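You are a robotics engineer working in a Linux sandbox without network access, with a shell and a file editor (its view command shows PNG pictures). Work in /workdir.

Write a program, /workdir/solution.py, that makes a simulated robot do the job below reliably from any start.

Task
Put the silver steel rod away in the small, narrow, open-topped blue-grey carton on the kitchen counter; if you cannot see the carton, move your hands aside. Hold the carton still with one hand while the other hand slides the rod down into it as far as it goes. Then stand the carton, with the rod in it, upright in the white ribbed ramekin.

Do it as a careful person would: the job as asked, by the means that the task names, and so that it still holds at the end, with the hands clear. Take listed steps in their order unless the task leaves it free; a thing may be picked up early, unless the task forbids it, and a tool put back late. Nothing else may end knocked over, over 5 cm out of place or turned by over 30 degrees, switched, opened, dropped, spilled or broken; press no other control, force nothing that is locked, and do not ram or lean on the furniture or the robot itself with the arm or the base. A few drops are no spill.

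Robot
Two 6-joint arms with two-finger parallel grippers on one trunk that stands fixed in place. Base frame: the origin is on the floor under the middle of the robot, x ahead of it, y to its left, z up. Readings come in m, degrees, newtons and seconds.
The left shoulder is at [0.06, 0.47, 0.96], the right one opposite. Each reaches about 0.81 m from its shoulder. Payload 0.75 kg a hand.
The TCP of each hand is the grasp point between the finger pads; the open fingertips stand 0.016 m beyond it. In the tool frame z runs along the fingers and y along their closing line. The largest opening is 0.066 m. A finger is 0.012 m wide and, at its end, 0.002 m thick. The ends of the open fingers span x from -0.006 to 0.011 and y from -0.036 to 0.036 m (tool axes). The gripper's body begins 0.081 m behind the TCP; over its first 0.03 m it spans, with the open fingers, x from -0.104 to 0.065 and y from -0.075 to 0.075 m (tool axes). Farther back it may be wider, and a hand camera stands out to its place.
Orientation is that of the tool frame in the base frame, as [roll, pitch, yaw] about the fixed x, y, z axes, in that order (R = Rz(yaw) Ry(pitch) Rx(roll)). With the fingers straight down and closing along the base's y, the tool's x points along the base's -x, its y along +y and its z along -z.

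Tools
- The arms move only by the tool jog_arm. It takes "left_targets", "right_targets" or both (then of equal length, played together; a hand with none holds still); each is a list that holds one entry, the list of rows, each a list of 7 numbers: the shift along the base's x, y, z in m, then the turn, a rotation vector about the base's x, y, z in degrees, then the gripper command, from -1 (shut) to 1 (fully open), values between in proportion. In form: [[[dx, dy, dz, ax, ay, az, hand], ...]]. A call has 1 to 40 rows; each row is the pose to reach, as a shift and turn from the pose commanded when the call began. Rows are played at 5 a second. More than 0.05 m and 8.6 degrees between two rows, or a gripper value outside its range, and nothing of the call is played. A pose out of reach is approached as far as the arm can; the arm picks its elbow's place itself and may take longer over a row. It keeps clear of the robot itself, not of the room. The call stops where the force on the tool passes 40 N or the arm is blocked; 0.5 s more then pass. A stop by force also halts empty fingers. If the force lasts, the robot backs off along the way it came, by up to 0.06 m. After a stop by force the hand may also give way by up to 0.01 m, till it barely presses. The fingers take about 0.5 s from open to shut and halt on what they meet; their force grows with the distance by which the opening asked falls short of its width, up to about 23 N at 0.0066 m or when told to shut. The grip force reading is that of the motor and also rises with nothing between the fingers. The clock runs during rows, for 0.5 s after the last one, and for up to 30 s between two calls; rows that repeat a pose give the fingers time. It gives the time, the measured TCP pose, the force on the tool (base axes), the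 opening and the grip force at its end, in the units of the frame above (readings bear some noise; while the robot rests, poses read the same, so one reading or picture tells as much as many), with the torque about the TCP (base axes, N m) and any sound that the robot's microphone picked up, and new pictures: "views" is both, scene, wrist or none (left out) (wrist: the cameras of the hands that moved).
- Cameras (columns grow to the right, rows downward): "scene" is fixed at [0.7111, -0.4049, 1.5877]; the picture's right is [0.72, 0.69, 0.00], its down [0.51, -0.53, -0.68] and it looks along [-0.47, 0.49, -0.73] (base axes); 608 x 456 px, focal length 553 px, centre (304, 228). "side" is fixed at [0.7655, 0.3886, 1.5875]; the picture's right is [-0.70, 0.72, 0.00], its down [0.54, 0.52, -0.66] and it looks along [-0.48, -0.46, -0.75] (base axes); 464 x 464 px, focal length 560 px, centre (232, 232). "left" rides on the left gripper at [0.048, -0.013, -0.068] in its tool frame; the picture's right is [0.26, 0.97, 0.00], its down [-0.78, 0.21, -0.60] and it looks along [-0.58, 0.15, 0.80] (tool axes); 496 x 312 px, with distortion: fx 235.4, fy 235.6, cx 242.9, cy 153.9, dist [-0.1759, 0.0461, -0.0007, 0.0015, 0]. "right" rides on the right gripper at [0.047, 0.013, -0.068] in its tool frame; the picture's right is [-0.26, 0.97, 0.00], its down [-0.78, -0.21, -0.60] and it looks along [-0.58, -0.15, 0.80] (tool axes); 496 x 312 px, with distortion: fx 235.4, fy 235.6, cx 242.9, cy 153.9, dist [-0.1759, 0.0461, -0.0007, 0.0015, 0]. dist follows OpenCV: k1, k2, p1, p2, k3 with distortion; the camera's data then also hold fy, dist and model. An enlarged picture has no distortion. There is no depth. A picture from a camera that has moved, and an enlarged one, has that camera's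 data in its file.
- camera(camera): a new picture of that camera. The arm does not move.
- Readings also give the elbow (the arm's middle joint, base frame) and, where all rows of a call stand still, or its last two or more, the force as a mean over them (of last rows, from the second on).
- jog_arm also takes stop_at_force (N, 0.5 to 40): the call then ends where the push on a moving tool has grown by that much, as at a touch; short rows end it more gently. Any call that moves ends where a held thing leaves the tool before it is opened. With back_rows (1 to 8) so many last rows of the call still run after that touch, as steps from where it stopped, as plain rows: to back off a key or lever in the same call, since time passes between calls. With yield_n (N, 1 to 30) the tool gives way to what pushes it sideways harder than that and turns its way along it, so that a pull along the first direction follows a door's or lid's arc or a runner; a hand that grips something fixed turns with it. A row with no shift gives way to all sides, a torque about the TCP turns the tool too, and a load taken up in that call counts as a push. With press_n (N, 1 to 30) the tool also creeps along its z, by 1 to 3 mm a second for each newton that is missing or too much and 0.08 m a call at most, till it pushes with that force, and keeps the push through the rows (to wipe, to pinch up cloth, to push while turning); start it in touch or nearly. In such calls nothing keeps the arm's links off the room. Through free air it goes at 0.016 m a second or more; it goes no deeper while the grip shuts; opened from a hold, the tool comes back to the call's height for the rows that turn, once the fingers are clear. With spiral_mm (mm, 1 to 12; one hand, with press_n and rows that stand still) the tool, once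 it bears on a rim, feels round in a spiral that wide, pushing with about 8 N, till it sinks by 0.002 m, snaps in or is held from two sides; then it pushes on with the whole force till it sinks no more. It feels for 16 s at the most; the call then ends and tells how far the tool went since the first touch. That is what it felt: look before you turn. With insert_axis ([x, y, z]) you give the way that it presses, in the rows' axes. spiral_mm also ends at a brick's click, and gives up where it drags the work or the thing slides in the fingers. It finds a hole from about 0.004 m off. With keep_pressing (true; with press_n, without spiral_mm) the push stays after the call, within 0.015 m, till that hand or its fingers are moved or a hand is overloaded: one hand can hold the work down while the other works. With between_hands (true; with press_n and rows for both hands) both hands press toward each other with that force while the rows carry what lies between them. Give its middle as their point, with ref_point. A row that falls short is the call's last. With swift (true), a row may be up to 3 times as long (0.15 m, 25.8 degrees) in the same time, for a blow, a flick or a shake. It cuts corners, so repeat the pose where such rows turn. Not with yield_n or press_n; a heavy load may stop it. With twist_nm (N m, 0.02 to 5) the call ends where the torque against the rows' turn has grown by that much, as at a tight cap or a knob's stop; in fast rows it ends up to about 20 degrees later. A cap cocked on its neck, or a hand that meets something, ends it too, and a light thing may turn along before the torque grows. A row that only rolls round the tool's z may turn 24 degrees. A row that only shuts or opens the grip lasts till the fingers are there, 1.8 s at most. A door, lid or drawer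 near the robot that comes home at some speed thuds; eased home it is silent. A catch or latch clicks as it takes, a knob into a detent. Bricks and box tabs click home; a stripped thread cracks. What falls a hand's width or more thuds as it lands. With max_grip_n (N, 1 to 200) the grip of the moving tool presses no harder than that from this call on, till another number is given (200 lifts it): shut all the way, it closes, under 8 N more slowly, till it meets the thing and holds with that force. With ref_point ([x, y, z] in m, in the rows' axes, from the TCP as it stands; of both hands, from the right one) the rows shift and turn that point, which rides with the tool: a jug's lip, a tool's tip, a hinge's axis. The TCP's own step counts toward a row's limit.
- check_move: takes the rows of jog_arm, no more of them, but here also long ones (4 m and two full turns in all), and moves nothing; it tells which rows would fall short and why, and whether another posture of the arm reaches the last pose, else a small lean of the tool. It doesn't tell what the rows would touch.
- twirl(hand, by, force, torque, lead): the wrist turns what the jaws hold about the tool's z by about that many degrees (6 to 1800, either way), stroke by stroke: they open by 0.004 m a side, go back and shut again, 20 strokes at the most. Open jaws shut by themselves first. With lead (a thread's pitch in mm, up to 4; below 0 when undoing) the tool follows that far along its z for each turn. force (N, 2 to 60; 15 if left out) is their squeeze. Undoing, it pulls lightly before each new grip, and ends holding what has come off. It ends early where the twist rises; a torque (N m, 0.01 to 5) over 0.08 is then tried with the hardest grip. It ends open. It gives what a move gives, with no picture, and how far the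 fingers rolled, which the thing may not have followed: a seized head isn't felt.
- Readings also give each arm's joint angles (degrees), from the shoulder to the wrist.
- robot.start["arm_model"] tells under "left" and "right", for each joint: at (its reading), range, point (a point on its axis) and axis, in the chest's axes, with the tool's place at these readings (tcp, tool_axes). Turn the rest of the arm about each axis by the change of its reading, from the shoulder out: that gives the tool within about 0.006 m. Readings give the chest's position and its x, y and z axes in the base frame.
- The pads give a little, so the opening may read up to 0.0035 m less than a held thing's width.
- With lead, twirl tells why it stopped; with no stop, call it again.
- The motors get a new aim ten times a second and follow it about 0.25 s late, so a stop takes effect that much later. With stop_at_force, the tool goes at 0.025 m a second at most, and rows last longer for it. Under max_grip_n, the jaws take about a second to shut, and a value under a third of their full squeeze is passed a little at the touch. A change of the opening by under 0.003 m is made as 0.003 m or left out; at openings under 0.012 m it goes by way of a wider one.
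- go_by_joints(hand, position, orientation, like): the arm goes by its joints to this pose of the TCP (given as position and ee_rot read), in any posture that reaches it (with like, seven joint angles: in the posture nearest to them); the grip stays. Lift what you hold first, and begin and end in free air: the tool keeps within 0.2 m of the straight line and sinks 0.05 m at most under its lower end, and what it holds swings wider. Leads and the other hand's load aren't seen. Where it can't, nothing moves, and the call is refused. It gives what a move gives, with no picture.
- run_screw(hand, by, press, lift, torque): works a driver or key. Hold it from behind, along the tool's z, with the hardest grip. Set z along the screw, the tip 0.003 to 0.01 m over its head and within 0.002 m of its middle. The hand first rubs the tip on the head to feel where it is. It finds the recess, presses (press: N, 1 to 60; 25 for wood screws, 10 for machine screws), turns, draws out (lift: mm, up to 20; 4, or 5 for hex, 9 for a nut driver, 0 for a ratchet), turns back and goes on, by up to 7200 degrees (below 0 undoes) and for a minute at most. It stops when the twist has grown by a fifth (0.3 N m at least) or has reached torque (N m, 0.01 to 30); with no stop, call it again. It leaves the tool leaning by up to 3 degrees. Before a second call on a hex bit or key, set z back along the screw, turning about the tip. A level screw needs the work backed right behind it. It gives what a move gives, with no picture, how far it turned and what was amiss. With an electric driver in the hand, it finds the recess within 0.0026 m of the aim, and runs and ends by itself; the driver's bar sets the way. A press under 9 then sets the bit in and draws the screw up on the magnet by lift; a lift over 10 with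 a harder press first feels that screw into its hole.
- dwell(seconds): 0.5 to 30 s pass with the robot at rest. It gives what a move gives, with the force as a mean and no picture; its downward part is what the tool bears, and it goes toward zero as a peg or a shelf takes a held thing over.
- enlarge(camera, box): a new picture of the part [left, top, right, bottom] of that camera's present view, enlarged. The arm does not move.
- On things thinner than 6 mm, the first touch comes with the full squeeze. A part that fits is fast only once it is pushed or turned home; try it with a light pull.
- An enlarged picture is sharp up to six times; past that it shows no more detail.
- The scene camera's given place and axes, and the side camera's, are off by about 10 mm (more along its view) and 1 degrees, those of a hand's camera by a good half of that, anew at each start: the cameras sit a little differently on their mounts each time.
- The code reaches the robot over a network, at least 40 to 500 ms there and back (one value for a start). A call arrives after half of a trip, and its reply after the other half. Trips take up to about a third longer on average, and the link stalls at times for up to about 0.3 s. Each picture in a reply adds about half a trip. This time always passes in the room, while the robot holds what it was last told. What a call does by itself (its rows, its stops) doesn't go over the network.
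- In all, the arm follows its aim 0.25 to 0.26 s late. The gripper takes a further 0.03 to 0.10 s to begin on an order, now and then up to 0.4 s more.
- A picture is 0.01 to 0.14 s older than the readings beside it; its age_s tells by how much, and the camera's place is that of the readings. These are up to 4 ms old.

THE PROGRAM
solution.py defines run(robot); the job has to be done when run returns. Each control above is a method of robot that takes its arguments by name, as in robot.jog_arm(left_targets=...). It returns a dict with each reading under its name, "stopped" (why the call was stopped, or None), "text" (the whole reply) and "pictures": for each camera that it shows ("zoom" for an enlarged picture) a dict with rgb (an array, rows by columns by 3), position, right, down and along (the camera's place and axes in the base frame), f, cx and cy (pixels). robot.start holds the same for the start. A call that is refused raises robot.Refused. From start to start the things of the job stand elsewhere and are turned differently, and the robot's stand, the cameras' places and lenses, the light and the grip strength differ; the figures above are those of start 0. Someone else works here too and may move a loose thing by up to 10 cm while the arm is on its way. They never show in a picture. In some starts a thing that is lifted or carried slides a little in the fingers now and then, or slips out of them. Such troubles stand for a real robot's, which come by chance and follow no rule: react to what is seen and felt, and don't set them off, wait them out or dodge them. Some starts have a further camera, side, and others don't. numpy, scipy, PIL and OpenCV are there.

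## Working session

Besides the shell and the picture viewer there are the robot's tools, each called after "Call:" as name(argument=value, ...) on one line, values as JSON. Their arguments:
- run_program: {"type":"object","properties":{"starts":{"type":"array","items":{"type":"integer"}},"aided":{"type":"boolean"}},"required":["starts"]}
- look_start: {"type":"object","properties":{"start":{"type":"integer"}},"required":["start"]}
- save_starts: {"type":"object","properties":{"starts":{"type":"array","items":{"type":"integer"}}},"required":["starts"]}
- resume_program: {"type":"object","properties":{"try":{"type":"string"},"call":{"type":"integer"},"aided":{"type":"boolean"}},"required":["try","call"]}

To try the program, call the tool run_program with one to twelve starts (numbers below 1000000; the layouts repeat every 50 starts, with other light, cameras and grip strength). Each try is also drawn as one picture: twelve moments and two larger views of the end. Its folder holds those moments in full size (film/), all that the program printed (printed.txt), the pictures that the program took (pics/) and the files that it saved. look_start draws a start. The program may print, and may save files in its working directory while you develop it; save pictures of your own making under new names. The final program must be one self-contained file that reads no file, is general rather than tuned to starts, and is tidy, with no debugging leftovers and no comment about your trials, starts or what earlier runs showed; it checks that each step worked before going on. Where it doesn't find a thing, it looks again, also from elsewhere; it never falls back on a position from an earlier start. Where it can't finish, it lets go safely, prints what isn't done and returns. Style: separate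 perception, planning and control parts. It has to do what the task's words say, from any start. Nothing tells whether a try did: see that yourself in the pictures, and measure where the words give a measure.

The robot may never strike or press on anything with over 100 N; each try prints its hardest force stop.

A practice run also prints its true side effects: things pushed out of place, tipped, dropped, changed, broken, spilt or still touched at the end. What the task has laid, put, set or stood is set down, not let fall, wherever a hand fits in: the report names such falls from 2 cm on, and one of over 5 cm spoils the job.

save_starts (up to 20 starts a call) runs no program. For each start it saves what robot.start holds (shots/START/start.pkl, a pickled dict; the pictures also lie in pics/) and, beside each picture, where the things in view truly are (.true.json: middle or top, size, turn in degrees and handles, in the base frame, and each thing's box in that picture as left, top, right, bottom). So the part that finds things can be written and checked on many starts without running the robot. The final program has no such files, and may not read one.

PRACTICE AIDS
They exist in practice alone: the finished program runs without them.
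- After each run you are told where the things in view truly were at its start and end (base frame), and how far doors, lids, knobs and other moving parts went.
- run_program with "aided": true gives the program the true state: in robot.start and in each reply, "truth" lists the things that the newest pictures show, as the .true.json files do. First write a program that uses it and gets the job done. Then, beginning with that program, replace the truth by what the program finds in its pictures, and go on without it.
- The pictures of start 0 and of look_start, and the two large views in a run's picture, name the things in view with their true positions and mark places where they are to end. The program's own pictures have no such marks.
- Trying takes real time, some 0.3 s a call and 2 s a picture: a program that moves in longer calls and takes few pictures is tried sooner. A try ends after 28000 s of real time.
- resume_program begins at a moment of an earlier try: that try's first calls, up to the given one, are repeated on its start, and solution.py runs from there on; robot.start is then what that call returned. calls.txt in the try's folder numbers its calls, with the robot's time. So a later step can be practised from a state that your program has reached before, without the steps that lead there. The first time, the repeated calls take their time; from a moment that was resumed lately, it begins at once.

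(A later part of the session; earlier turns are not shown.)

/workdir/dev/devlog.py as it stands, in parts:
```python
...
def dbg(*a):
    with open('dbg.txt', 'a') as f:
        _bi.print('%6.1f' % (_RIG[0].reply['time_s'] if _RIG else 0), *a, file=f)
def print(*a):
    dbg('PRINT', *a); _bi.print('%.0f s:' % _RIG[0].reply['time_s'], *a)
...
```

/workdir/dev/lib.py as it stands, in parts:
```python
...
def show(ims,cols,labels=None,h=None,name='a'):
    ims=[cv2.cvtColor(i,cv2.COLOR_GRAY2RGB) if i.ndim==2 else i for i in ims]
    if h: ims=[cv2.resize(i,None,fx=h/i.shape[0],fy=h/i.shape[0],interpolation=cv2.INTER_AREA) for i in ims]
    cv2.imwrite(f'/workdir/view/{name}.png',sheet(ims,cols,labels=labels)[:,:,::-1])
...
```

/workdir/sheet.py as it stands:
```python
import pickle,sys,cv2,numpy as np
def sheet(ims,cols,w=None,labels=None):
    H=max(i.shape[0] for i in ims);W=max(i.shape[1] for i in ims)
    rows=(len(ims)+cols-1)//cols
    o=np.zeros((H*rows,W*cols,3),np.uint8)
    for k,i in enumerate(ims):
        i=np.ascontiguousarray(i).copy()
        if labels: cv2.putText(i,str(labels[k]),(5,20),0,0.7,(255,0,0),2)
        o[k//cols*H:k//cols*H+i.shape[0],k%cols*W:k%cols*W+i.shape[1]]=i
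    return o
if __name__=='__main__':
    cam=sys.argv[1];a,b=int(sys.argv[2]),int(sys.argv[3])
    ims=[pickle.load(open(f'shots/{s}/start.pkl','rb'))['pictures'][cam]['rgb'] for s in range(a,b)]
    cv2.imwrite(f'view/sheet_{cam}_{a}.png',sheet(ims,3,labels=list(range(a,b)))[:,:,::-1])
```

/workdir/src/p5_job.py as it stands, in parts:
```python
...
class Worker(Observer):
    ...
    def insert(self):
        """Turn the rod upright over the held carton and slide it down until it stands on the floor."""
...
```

```bash
cd /workdir && tail -5 runs/012_start24/printed.txt; tail -3 runs/012_start2/printed.txt; ls runs/012_start24; tail -2 runs/012_start24/calls.txt; grep -v '  #' runs/012_start24/dbg.txt | cut -c1-190 | sed 's/  */ /g' | head -90
```

```text
147 s: Trouble: the rod is no longer where it was.
296 s: Trouble: the rod is not to be seen in the carton.
408 s: Trouble: the rod is not to be seen.
505 s: Trouble: the rod is not to be seen.
603 s: Trouble: the rod is not to be seen.
1096 s: Trouble: the rod is not to be seen.
1206 s: Trouble: the rod is not to be seen.
1315 s: Trouble: the rod is not to be seen.
calls.txt
dbg.txt
film
film.png
pics
printed.txt
solution.py
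287 666.4 s camera
288 671.7 s jog_arm
 0.0 > withdraw #0 
 0.0 > let_go #0 left
 4.0 > let_go #1 right
 9.3 > tour #2 
 99.5 > find #31 ramekin carton rod
 99.5 fit search ramekin [13] q 0.48 seen 1.00 m 0.37 mid [ 0.3899 -0.2365 0.913 ] z [0. 0. 1.] yaw 0 d [-0.1 -0.5 0. ] [0. 0. 0.] TRUE [ 1. -4. -0.] 56.0 0
 99.5 fit search ramekin [13] q 0.19 seen 1.00 m 0.15 mid [ 0.4076 -0.2057 0.913 ] z [0. 0. 1.] yaw 0 d [-0.4 -1.7 0. ] [0. 0. 0.] TRUE [19. 26. -0.] 56.0 0
 99.5 fit search ramekin [13] q 0.14 seen 1.00 m 0.11 mid [ 0.2303 -0.2187 0.913 ] z [0. 0. 1.] yaw 0 d [ 2.3 -10.7 0. ] [0. 0. 0.] TRUE [-159. 13. -0.] 56.0 0
 99.5 fit examine ramekin [14] q 0.38 seen 1.00 m 0.29 mid [ 0.3902 -0.236 0.913 ] z [0. 0. 1.] yaw 0 d [0.3 0.5 0. ] [0. 0. 0.] TRUE [ 1. -4. -0.] 56.0 0
 99.5 fit examine ramekin [15] q 0.18 seen 1.00 m 0.14 mid [ 0.3973 -0.227 0.913 ] z [0. 0. 1.] yaw 0 d [-10.3 -21.3 0. ] [0. 0. 0.] TRUE [ 8. 5. -0.] 56.0 0
 99.5 fit search carton [13] q 0.49 seen 1.00 m 0.38 mid [0.5201 0.0275 0.925 ] z [0. 0. 1.] yaw 74 d [20.1 29.5 0. ] [ 0. 0. 73.7] TRUE [ 4. -4. -0.] -102.0 0
 99.5 fit search carton [13] q 0.49 seen 1.00 m 0.38 mid [0.5201 0.0274 0.925 ] z [0. 0. 1.] yaw 74 d [20.1 29.4 0. ] [ 0. 0. 28.9] TRUE [ 4. -5. -0.] -102.0 0
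 99.5 fit search carton [13] q 0.49 seen 1.00 m 0.38 mid [0.5202 0.0277 0.925 ] z [0. 0. 1.] yaw 73 d [20.2 29.7 0. ] [ 0. 0. -16.6] TRUE [ 4. -4. -0.] -102.0 0
 99.5 fit search carton [13] q 0.27 seen 1.00 m 0.20 mid [0.5199 0.0287 0.925 ] z [0. 0. 1.] yaw 144 d [19.9 30.7 0. ] [0. 0. 8.9] TRUE [ 4. -3. -0.] -102.0 0
 99.5 fit search carton [13] q 0.09 seen 1.00 m 0.07 mid [0.3255 0.1278 0.925 ] z [0. 0. 1.] yaw 15 d [17.5 9.8 0. ] [ 0. 0. 15.] TRUE [-191. 96. -0.] -102.0 0
 99.5 fit search carton [13] q 0.12 seen 1.00 m 0.09 mid [0.3293 0.124 0.925 ] z [0. 0. 1.] yaw 34 d [21.3 6. 0. ] [ 0. 0. -10.9] TRUE [-187. 92. -0.] -102.0 0
 99.5 fit search carton [13] q 0.09 seen 1.00 m 0.07 mid [0.3026 0.1149 0.925 ] z [0. 0. 1.] yaw 66 d [-5.4 -3.1 0. ] [ 0. 0. -23.7] TRUE [-213. 83. -0.] -102.0 0
 99.5 fit search carton [13] q 0.10 seen 1.00 m 0.07 mid [0.2961 0.1085 0.925 ] z [0. 0. 1.] yaw 124 d [-11.9 -9.5 0. ] [ 0. 0. -10.6] TRUE [-220. 76. -0.] -102.0 0
 99.5 fit search carton [13] q 0.12 seen 1.00 m 0.09 mid [ 0.1803 -0.3831 0.925 ] z [0. 0. 1.] yaw -50 d [-39.7 -33.1 0. ] [ 0. 0. -50.] TRUE [-336. -415. -0.] -102.0 0
 99.5 fit search carton [13] q 0.25 seen 1.00 m 0.19 mid [ 0.1853 -0.3852 0.925 ] z [0. 0. 1.] yaw 48 d [-34.7 -35.2 0. ] [0. 0. 2.9] TRUE [-331. -417. -0.] -102.0 0
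 99.5 fit search carton [13] q 0.25 seen 1.00 m 0.19 mid [ 0.1854 -0.385 0.925 ] z [0. 0. 1.] yaw 49 d [-34.6 -35. 0. ] [ 0. 0. -41.5] TRUE [-331. -417. -0.] -102.0 0
 99.5 fit search carton [13] q 0.11 seen 1.00 m 0.09 mid [ 0.1826 -0.3818 0.925 ] z [0. 0. 1.] yaw 140 d [-37.4 -31.8 0. ] [0. 0. 5.4] TRUE [-333. -414. -0.] -102.0 0
 99.5 fit examine carton [16] q 0.55 seen 1.00 m 0.43 mid [0.5197 0.0272 0.925 ] z [0. 0. 1.] yaw 76 d [-0.4 -0.3 0. ] [0. 0. 2.] TRUE [ 4. -5. -0.] -102.0 0
 99.5 fit examine carton [17] q 0.20 seen 1.00 m 0.15 mid [ 0.1834 -0.3871 0.925 ] z [0. 0. 1.] yaw 43 d [-2. -2.1 0. ] [ 0. 0. -5.7] TRUE [-333. -419. -0.] -102.0 0
 99.5 fit examine rod [18] q 0.11 seen 0.52 m 0.07 mid [0.516 0.0331 0.9521] z [-0.072 -0.05 -0.996] yaw 76 d [-3.7 5.9 -1.9] [-2.9 4.1 0.2] TRUE [ 126. -167. 57.] -90.0 90
 99.5 fit search rod [13] q 0.38 seen 1.00 m 0.29 mid [0.3922 0.1967 0.8955] z [1. 0.007 0. ] yaw 0 d [0.2 0.7 0. ] [ 0. -0. 0.4] TRUE [ 2. -3. 0.] -90.0 90
 99.5 fit search rod [13] q 0.54 seen 1.00 m 0.41 mid [0.3925 0.1975 0.8955] z [-1. -0.001 0. ] yaw -180 d [0.5 1.5 0. ] [-0. -0. 0.] TRUE [ 3. -3. 0.] -90.0 90
 99.5 fit search rod [13] q 0.31 seen 1.00 m 0.24 mid [0.288 0.2664 0.8955] z [-0.011 1. 0. ] yaw 91 d [ 4. -1.6 0. ] [-0. -0. -4.4] TRUE [-102. 66. 0.] -90.0 90
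 99.5 fit search rod [13] q 0.30 seen 1.00 m 0.23 mid [0.2881 0.2668 0.8955] z [-0.038 -0.999 0. ] yaw -92 d [ 4.1 -1.2 0. ] [ 0. 0. -7.2] TRUE [-102. 67. 0.] -90.0 90
 99.5 fit search rod [13] q 0.15 seen 1.00 m 0.12 mid [ 0.412 -0.279 0.8955] z [0.547 0.837 0. ] yaw 57 d [-2. -7. 0.] [-0. 0. -3.1] TRUE [ 22. -479. 0.] -90.0 90
 99.5 fit search rod [13] q 0.15 seen 1.00 m 0.12 mid [ 0.4115 -0.2759 0.8955] z [-0.463 -0.887 0. ] yaw -118 d [-2.5 -3.9 0. ] [ 0. -0. 2.4] TRUE [ 22. -476. 0.] -90.0 90
 99.5 fit search rod [13] q 0.22 seen 1.00 m 0.17 mid [ 0.5075 -0.0136 0.8955] z [0.456 0.89 0. ] yaw 63 d [ -6.5 -11.6 0. ] [-0. 0. 2.9] TRUE [ 117. -214. 0.] -90.0 90
 99.5 fit search rod [13] q 0.24 seen 1.00 m 0.19 mid [ 0.5079 -0.0124 0.8955] z [-0.485 -0.875 0. ] yaw -119 d [ -6.1 -10.4 0. ] [ 0. -0. 1.] TRUE [ 118. -212. 0.] -90.0 90
 99.5 fit search rod [13] q 0.25 seen 0.98 m 0.19 mid [0.2893 0.3819 0.8955] z [-0.014 1. 0. ] yaw 91 d [ 5.3 -0.1 0. ] [-0. -0. 5.8] TRUE [-101. 182. 0.] -90.0 90
 99.5 fit search rod [13] q 0.26 seen 0.95 m 0.20 mid [0.2894 0.3832 0.8955] z [-0.03 -1. 0. ] yaw -92 d [5.4 1.2 0. ] [-0. 0. 3.3] TRUE [-101. 183. 0.] -90.0 90
 99.5 fit examine rod [19] q 0.46 seen 1.00 m 0.35 mid [0.393 0.1972 0.8955] z [-1. 0.002 0. ] yaw 180 d [ 0.4 -0.2 0. ] [-0. -0. -0.2] TRUE [ 3. -3. 0.] -90.0 90
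 99.5 fit examine rod [19] q 0.37 seen 1.00 m 0.29 mid [0.393 0.1976 0.8955] z [ 0.999 -0.033 -0. ] yaw 178 d [0.5 0.1 0. ] [-0. 0. -1.9] TRUE [ 3. -2. 0.] -90.0 90
 99.5 fit examine rod [20] q 0.20 seen 1.00 m 0.15 mid [0.2904 0.2666 0.8955] z [-0.012 1. 0. ] yaw 91 d [2.4 0.2 0. ] [-0. -0. 0.] TRUE [-100. 67. 0.] -90.0 90
 99.5 fit examine rod [20] q 0.18 seen 1.00 m 0.14 mid [0.2905 0.2665 0.8955] z [-0.033 -0.999 -0. ] yaw 88 d [2.5 0.1 0. ] [-0. -0. -2.5] TRUE [-100. 67. 0.] -90.0 90
 99.5 front 0.31 clutter [[0.48, -0.48], [0.48, -0.45], [0.48, -0.42], [0.51, -0.48], [0.51, -0.45], [0.51, -0.42], [0.54, -0.48], [0.54, -0.45], [0.57, -0.48], [0.57, -0.45], [0.6, -0.48],
 99.5 > pack #39 right carton p25 w22 c0.0 left rod p-0 w11 c0.0
 99.5 > take #39 right carton p25 w22 c0.0
 122.1 fit confirm carton [21, 22] q 0.56 seen 1.59 m 0.47 mid [0.5196 0.0271 0.925 ] z [0. 0. 1.] yaw 76 d [-0.1 -0.1 0. ] [ 0. 0. -0.1] TRUE [ 4. -5. -0.] -102.0 0
 127.0 fit confirm carton [23, 24] q 0.58 seen 1.86 m 0.50 mid [0.52 0.0276 0.925 ] z [0. 0. 1.] yaw 76 d [0.4 0.5 0. ] [0. 0. 0.3] TRUE [ 4. -4. -0.] -102.0 0
 133.4 > close #51 right 
 136.3 < close None 0.0208
 136.3 fit check_hold carton [25, 26] q 0.55 seen 1.59 m 0.46 mid [0.5208 0.0269 0.9248] z [0.017 0.015 1. ] yaw 75 d [ 0.4 -0.5 -0.3] [0.4 1.1 0.9] TRUE [ 4. -5. -0.] -103.0 0
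 136.3 > take #54 left rod p-0 w11 c0.0
 142.0 fit confirm rod [27, 28] q 0.50 seen 1.56 m 0.42 mid [0.3957 0.1972 0.8955] z [-1. 0.005 0. ] yaw 180 d [ 2.7 -0. 0. ] [ 0. -0. -0.2] TRUE [ 6. -3. 0.] -90.0 90
 142.0 fit confirm rod [27, 28] q 0.38 seen 1.47 m 0.31 mid [0.3927 0.1975 0.8955] z [ 0.999 -0.037 -0. ] yaw 178 d [-2.9 0.3 0. ] [ 0. -0. -1.8] TRUE [ 3. -3. 0.] -90.0 90
 146.8 fit confirm rod [29, 30] q 0.08 seen 1.29 m 0.06 mid [0.3876 0.1831 0.8955] z [-0.999 -0.035 0. ] yaw -178 d [ -8. -14.1 0. ] [-0. -0. 2.3] TRUE [-18. 55. -1.] -62.0 90
 146.8 PRINT Trouble: the rod is no longer where it was.
 146.8 > withdraw #62 
 146.8 > let_go #62 left
 156.1 > put_back #65 right
 156.1 > let_go #65 right
 174.5 > find #71 ramekin carton rod
 174.5 fit examine ramekin [32] q 0.38 seen 1.00 m 0.30 mid [ 0.3903 -0.236 0.913 ] z [0. 0. 1.] yaw 0 d [ 0.1 -0. 0. ] [0. 0. 0.] TRUE [ 1. -4. -0.] 56.0 0
 174.5 fit examine carton [33] q 0.57 seen 1.00 m 0.44 mid [0.5213 0.0276 0.925 ] z [0. 0. 1.] yaw 75 d [0.2 0.7 0. ] [ 0. 0. -0.2] TRUE [ 3. -4. 0.] -103.0 0
 174.5 fit examine rod [34] q 0.12 seen 0.51 m 0.07 mid [0.5174 0.0322 0.9514] z [-0.035 -0.052 -0.998] yaw 75 d [-3.9 4.6 -2.6] [-3. 2. 0.] TRUE [111. -96. 55.] -62.0 90
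 174.5 fit examine rod [35] q 0.07 seen 1.00 m 0.05 mid [0.394 0.1864 0.8955] z [-1. 0.009 0. ] yaw 179 d [ -1.7 -10.8 0. ] [-0. -0. -0.2] TRUE [-12. 58. -1.] -62.0 90
 174.5 fit search rod [31] q 0.36 seen 1.00 m 0.27 mid [0.4067 0.123 0.8955] z [0.867 0.499 0. ] yaw 30 d [0.7 1. 0. ] [ 0. 0. -0.1] TRUE [ 1. -5. -1.] -62.0 90
 174.5 fit search rod [31] q 0.46 seen 1.00 m 0.35 mid [0.4066 0.1229 0.8955] z [-0.875 -0.484 0. ] yaw -151 d [0.6 0.9 0. ] [ 0. -0. -1.1] TRUE [ 1. -5. -1.] -62.0 90
 174.5 fit search rod [31] q 0.31 seen 1.00 m 0.24 mid [0.2879 0.2663 0.8955] z [-0.009 1. 0. ] yaw 91 d [ 3.9 -3.7 0. ] [-0. -0. -4.5] TRUE [-118. 138. -1.] -62.0 90
 174.5 fit search rod [31] q 0.30 seen 1.00 m 0.23 mid [0.288 0.2651 0.8955] z [-0.035 -0.999 0. ] yaw -92 d [ 4. -4.9 0. ] [ 0. 0. -7.] TRUE [-118. 137. -1.] -62.0 90
 174.5 fit search rod [31] q 0.15 seen 1.00 m 0.12 mid [ 0.412 -0.279 0.8955] z [0.548 0.836 0. ] yaw 57 d [-2. -7. 0.] [-0. -0. -3.2] TRUE [ 6. -407. -1.] -62.0 90
 174.5 fit search rod [31] q 0.15 seen 1.00 m 0.12 mid [ 0.4117 -0.2758 0.8955] z [-0.465 -0.885 0. ] yaw -118 d [-2.3 -3.8 0. ] [ 0. -0. 2.3] TRUE [ 6. -404. -1.] -62.0 90
 174.5 fit search rod [31] q 0.21 seen 1.00 m 0.16 mid [0.5171 0.0026 0.8955] z [0.504 0.864 0. ] yaw 60 d [1.1 4.6 0. ] [-0. 0. -0.3] TRUE [ 111. -125. -1.] -62.0 90
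 174.5 fit search rod [31] q 0.22 seen 1.00 m 0.17 mid [ 0.5087 -0.0125 0.8955] z [-0.487 -0.873 0. ] yaw -119 d [ -7.3 -10.5 0. ] [ 0. -0. 0.8] TRUE [ 103. -140. -1.] -62.0 9
 174.5 fit search rod [31] q 0.25 seen 0.98 m 0.19 mid [0.2894 0.3817 0.8955] z [-0.018 1. 0. ] yaw 91 d [ 5.4 -0.3 0. ] [-0. 0. 6.] TRUE [-117. 254. -1.] -62.0 90
 174.5 fit search rod [31] q 0.26 seen 0.96 m 0.20 mid [0.2893 0.383 0.8955] z [-0.031 -1. 0. ] yaw -92 d [5.3 1. 0. ] [ 0. -0. 3.2] TRUE [-117. 255. -1.] -62.0 90
 174.5 fit examine rod [36] q 0.38 seen 1.00 m 0.29 mid [0.4076 0.124 0.8955] z [-0.89 -0.456 0. ] yaw -153 d [1. 1.1 0. ] [-0. -0. -1.8] TRUE [ 2. -4. -1.] -62.0 90
 174.5 fit examine rod [36] q 0.34 seen 1.00 m 0.26 mid [0.4075 0.1243 0.8955] z [ 0.892 0.452 -0. ] yaw -153 d [0.9 1.4 0. ] [ 0. -0. -2.] TRUE [ 1. -4. -1.] -62.0 90
 174.5 fit examine rod [37] q 0.19 seen 1.00 m 0.15 mid [0.2904 0.2669 0.8955] z [-0.013 1. 0. ] yaw 91 d [2.5 0.7 0. ] [-0. -0. 0.2] TRUE [-116. 139. -1.] -62.0 90
 174.5 fit examine rod [37] q 0.18 seen 1.00 m 0.14 mid [0.2904 0.2666 0.8955] z [-0.033 -0.999 -0. ] yaw 88 d [2.5 0.3 0. ] [-0. 0. -2.4] TRUE [-116. 139. -1.] -62.0 90
 174.5 front 0.31 clutter [[0.48, -0.48], [0.48, -0.45], [0.48, -0.42], [0.51, -0.48], [0.51, -0.45], [0.51, -0.42], [0.54, -0.48], [0.54, -0.45], [0.57, -0.48], [0.57, -0.45], [0.6, -0.48],
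 174.5 > pack #78 right carton p25 w22 c0.0 left rod p-0 w11 c0.0
 174.5 > take #78 right carton p25 w22 c0.0
 191.0 fit confirm carton [38, 39] q 0.57 seen 1.58 m 0.48 mid [0.5211 0.0273 0.925 ] z [0. 0. 1.] yaw 75 d [-0.2 -0.2 0. ] [ 0. 0. -0.] TRUE [ 3. -5. 0.] -103.0 0
 195.8 fit confirm carton [40, 41] q 0.58 seen 1.85 m 0.50 mid [0.5216 0.028 0.925 ] z [0. 0. 1.] yaw 75 d [ 0.5 0.6 -0. ] [0. 0. 0.5] TRUE [ 4. -4. -0.] -103.0 0
 202.4 > close #90 right 
 205.1 < close None 0.0208
 205.1 fit check_hold carton [42, 43] q 0.53 seen 1.58 m 0.45 mid [0.5217 0.0271 0.9242] z [ 0.009 -0.004 1. ] yaw 73 d [ 1.1 0.1 -0.4] [ 1.8 -0.1 1.8] TRUE [ 4. -5. -1.] -104.0 0
 205.1 > take #93 left rod p-0 w11 c0.0
 211.0 fit confirm rod [44, 45] q 0.46 seen 1.31 m 0.37 mid [0.4079 0.1239 0.8955] z [-0.885 -0.465 0. ] yaw -152 d [ 0.2 -0.1 0. ] [ 0. -0. 0.6] TRUE [ 2. -4. -1.] -62.0 90
 211.0 fit confirm rod [44, 45] q 0.38 seen 1.20 m 0.30 mid [0.4072 0.1241 0.8955] z [ 0.893 0.45 -0. ] yaw -153 d [-0.6 0.2 0. ] [ 0. -0. -1.] TRUE [ 1. -4. -1.] -62.0 90
 215.9 fit confirm rod [46, 47] q 0.47 seen 1.15 m 0.37 mid [0.409 0.1241 0.8955] z [-0.885 -0.466 0. ] yaw -152 d [1.2 0.2 0. ] [ 0. -0. 0.1] TRUE [ 3. -4. -1.] -62.0 90
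 215.9 fit confirm rod [46, 47] q 0.40 seen 1.00 m 0.31 mid [0.4082 0.1232 0.8955] z [ 0.864 0.503 -0. ] yaw -150 d [-0.8 -0.9 0. ] [-0. -0. 2.4] TRUE [ 2. -5. -1.] -62.0 90
 222.6 > close #104 left 
 224.4 < close None 0.0096
```

```bash
cd /workdir && cat > dev/lg.sh <<'EOF'
#!/bin/bash
# usage: lg.sh run from_time to_time [grep -v pattern]
awk -v a=$2 -v b=$3 '$1>=a && $1<=b' /workdir/runs/$1/dbg.txt | grep -v "fit search" | grep -Ev "${4:-ZZZZ}" | sed -E 's/  +/ /g; s/\[ /[/g; s/ \]/]/g; s/ F \[[^]]*\]//; s/ q \[[^]]*\]//' | cut -c1-${W:-185}
EOF
chmod +x dev/lg.sh; dev/lg.sh 012_start24 222 330
```

```text
 222.6 #104 left at [0.4374 0.139 0.9069] miss [0.1 -0.1 -0.1] [-0.1 -0.1 -0.] w 0.0391
 222.6 > close #104 left 
 224.4 < close None 0.0096
 224.4 fit check_hold rod [48, 49] q 0.42 seen 0.58 m 0.28 mid [0.4062 0.1225 0.8967] z [-0.887 -0.445 -0.127] yaw 30 d [3.2 0. -1.2] [-0.5 -7.3 1.1] TRUE [0. -5. 1.] -61.0 90
 224.4 > insert #107 
 227.1 #108 left at [0.4383 0.1372 0.9358] miss [1.1 -1.7 -1.4] [0. 0.1 -0.] w 0.0096
 227.1 fit check_hold rod [50, 51] q 0.38 seen 0.58 m 0.25 mid [0.4095 0.123 0.9183] z [-0.882 -0.424 -0.203] yaw 32 d [-2.9 0.9 7.] [-0.7 -4.5 0.8] TRUE [2. -3. -6.] -62.0 90
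 248.4 #116 left at [0.5252 0.0756 1.0878] miss [1.7 -1. -3.6] [-0.2 0. 0.2] w 0.0096
 248.4 fit check_hold carton [52, 53] q 0.52 seen 1.31 m 0.43 mid [0.5228 0.0274 0.9287] z [0.013 0.024 1.] yaw 74 d [-1.8 -0.3 0.1] [-0.6 1.8 -0.2] TRUE [4. -4. 1.] -104.0 1
 248.4 fit check_hold rod [54, 55, 56] q 0.31 seen 1.30 m 0.25 mid [0.5226 0.0672 1.0586] z [-0.026 0.153 -0.988] yaw -90 d [-5.1 -2.4 -3.5] [0.5 9. -1.6] TRUE [4. -8. 2.] -142.0 168
 255.2 #123 left at [0.5234 0.039 1.0608] miss [-0.8 -0.4 -2.5] [0.3 0.1 0.3] w 0.0096
 256.9 #124 left at [0.5242 0.0397 1.0631] miss [-0.1 0.3 -0.3] [0.1 0.2 0.3] w 0.0096
 256.9 fit check_hold rod [57, 58, 59] q 0.32 seen 1.53 m 0.27 mid [0.5225 0.0297 1.0355] z [-0.001 0.049 -0.999] yaw -89 d [0. 0.2 -2.7] [-0.5 2.7 0.1] TRUE [4. -5. 3.] -141.0 177
 259.9 #128 left at [0.5257 0.0375 1.0652] miss [1.2 -0.4 2.4] [-0.4 -0.3 -0.] w 0.0096
 261.5 #129 left at [0.5248 0.0378 1.063] miss [0.3 -0.1 0.2] [0.1 -0.2 -0.2] w 0.0096
 261.5 fit check_hold rod [60, 61, 62] q 0.34 seen 1.51 m 0.29 mid [0.5229 0.0258 1.0359] z [0.006 0.015 -1.] yaw -91 d [0.1 -0.2 0.7] [0.9 0.8 0.1] TRUE [3. -5. 3.] -141.0 180
 261.5 > feel_down #132 left 
 264.9 #133 left at [0.5238 0.0384 1.0465] miss [-0.6 0.5 -0.5] [-0. 0.4 -0.1] w 0.0096
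 267.3 #134 left at [0.5228 0.0385 1.0306] miss [-1.7 0.6 0.1] [-0. -0.3 0.1] w 0.0096
 269.8 #135 left at [0.5247 0.0379 1.017] miss [0.3 -0. 2.4] [-0.2 -0.2 0.1] w 0.0096
 272.2 #136 left at [0.5228 0.0383 0.9969] miss [-1.7 0.4 -4.1] [0.2 0.9 -0.4] w 0.0096
 274.1 #137 left at [0.5253 0.0381 0.9897] miss [0.9 0.1 -1.2] [-0. -0.4 0.1] w 0.0096
 275.9 #138 left at [0.5256 0.038 0.9899] miss [1.2 0. 4.2] [-0.1 -0.2 0.1] w 0.0096
 277.8 #139 left at [0.5244 0.0386 0.9864] miss [-0.1 0.7 0.5] [-0.2 0.1 0.3] w 0.0096
 279.6 #140 left at [0.5234 0.0381 0.9862] miss [-1. 0.1 3.8] [0.1 -0.2 -0.] w 0.0096
 281.6 #141 left at [0.5244 0.0373 0.9854] miss [-0.1 -0.6 3.2] [-0.3 -0.2 -0.2] w 0.0096
 282.5 < feel_down 0.0005646168888683335 0.0096
 282.5 > let_go #142 left
 287.8 #145 left at [0.5246 0.0811 0.9878] miss [-0.5 -1.1 2.9] [-0.2 -0.1 0.1] w 0.0378
 290.0 #146 left at [0.5174 0.0916 1.0365] miss [1.6 1.8 1.6] [0. 0. 0.] w 0.0378
 296.1 #147 left at [0.2722 0.4512 1.1539] miss [-1.3 -0.1 14.4] [-0. -0.6 -1.5] w 0.0378
 296.1 fit pack rod [63, 64] q 0.29 seen 0.97 m 0.22 mid [0.5223 0.0262 0.9606] z [0.005 -0.009 -1.] yaw 74 d [-0.5 -1.5 4.] [1.1 -1.4 0.] TRUE [3. -5. 5.] -141.0 180
 296.1 PRINT Trouble: the rod is not to be seen in the carton.
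 296.1 > withdraw #149 
 296.1 > let_go #149 left
 296.1 > put_back #149 right
 296.1 > let_go #149 right
 301.5 #152 right at [0.511 -0.018 0.9649] miss [0.6 -0.3 -1.9] [0.1 0.3 0.2] w 0.049
 303.9 #153 right at [0.5032 -0.0247 1.019] miss [1.3 1.6 2.2] [0. -0.3 -0.2] w 0.049
 314.9 #155 right at [0.2356 -0.5929 1.1486] miss [-0. 0.1 9.1] [-0.3 -1.4 0.3] w 0.049
 314.9 > find #155 ramekin carton rod
 314.9 fit examine ramekin [66] q 0.38 seen 1.00 m 0.30 mid [0.3902 -0.236 0.913] z [0. 0. 1.] yaw 0 d [-0.1 0. 0.] [0. 0. 0.] TRUE [1. -4. -0.] 56.0 0
 314.9 fit examine carton [67] q 0.56 seen 0.93 m 0.42 mid [0.5221 0.0262 0.925] z [0. 0. 1.] yaw 74 d [0.5 0.4 0.] [0. 0. 0.5] TRUE [3. -5. 0.] -104.0 0
 314.9 fit examine rod [68] q 0.23 seen 0.55 m 0.15 mid [0.5216 0.0255 0.9572] z [-0.023 -0.009 -1.] yaw 74 d [-0.5 -0.7 3.2] [-0.5 1.3 -0.] TRUE [3. -5. 3.] -141.0 180
 314.9 fit examine rod [69] q 0.20 seen 1.00 m 0.15 mid [0.2905 0.2667 0.8955] z [-0.012 1. 0.] yaw 91 d [2.5 -0.9 0.] [-0. -0. 0.] TRUE [-229. 236. -58.] -141.0 180
 314.9 fit examine rod [69] q 0.19 seen 1.00 m 0.14 mid [0.2905 0.2665 0.8955] z [-0.033 -0.999 -0.] yaw 88 d [2.5 -1.2 0.] [-0. -0. -2.5] TRUE [-229. 235. -58.] -141.0 180
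 314.9 fit examine rod [70] q 0.14 seen 0.99 m 0.11 mid [0.2915 0.3796 0.8955] z [-0.033 -0.999 0.] yaw -92 d [2.1 -3.3 0.] [0. -0. -0.3] TRUE [-228. 349. -58.] -141.0 180
 314.9 fit examine rod [70] q 0.14 seen 1.00 m 0.11 mid [0.2915 0.3741 0.8955] z [-0.013 1. -0.] yaw -89 d [2.1 -8.8 0.] [0. -0. 2.4] TRUE [-227. 343. -58.] -141.0 180
 314.9 > tour #161 
 321.6 #162 left at [0.3368 0.2199 1.0688] miss [-0.6 -0.4 -8.9] [0.9 0.8 0.1] w 0.0378
 327.7 #164 left at [0.4902 0.065 1.0843] miss [3.1 -1.2 -5.8] [2.4 1. 0.5] w 0.0378
```

```bash
cd /workdir && ls runs/012_start24/pics | wc -l; ls runs/012_start24/pics | sed -n 95,150p | tr '\n' ' '; python - <<'EOF'
import glob,cv2,sys
sys.path.insert(0,'dev')
from lib import *
f=sorted(glob.glob('runs/012_start24/pics/*.png'))
print(len(f))
f=[x for x in f if 104<=int(os.path.basename(x).split('_')[0])<=162]
show([cv2.imread(x)[:,:,::-1] for x in f],5,[os.path.basename(x)[:-4] for x in f],h=260)
EOF
```

```text
286
115_right.json 115_right.png 119_zoom.json 119_zoom.png 120_left.json 120_left.png 123_zoom.json 123_zoom.png 124_left.json 124_left.png 130_zoom.json 130_zoom.png 131_left.json 131_left.png 133_zoom.json 133_zoom.png 134_left.json 134_left.png 143_zoom.json 143_zoom.png 144_right.json 144_right.png 145_zoom.json 145_zoom.png 146_left.json 146_left.png 147_right.json 147_right.png 151_zoom.json 151_zoom.png 152_left.json 152_left.png 153_right.json 153_right.png 157_zoom.json 157_zoom.png 158_left.json 158_left.png 159_right.json 159_right.png 177_zoom.json 177_zoom.png 178_right.json 178_right.png 186_scene.json 186_scene.png 187_zoom.json 187_zoom.png 188_zoom.json 188_zoom.png 189_zoom.json 189_zoom.png 190_zoom.json 190_zoom.png 191_zoom.json 191_zoom.png 143
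```

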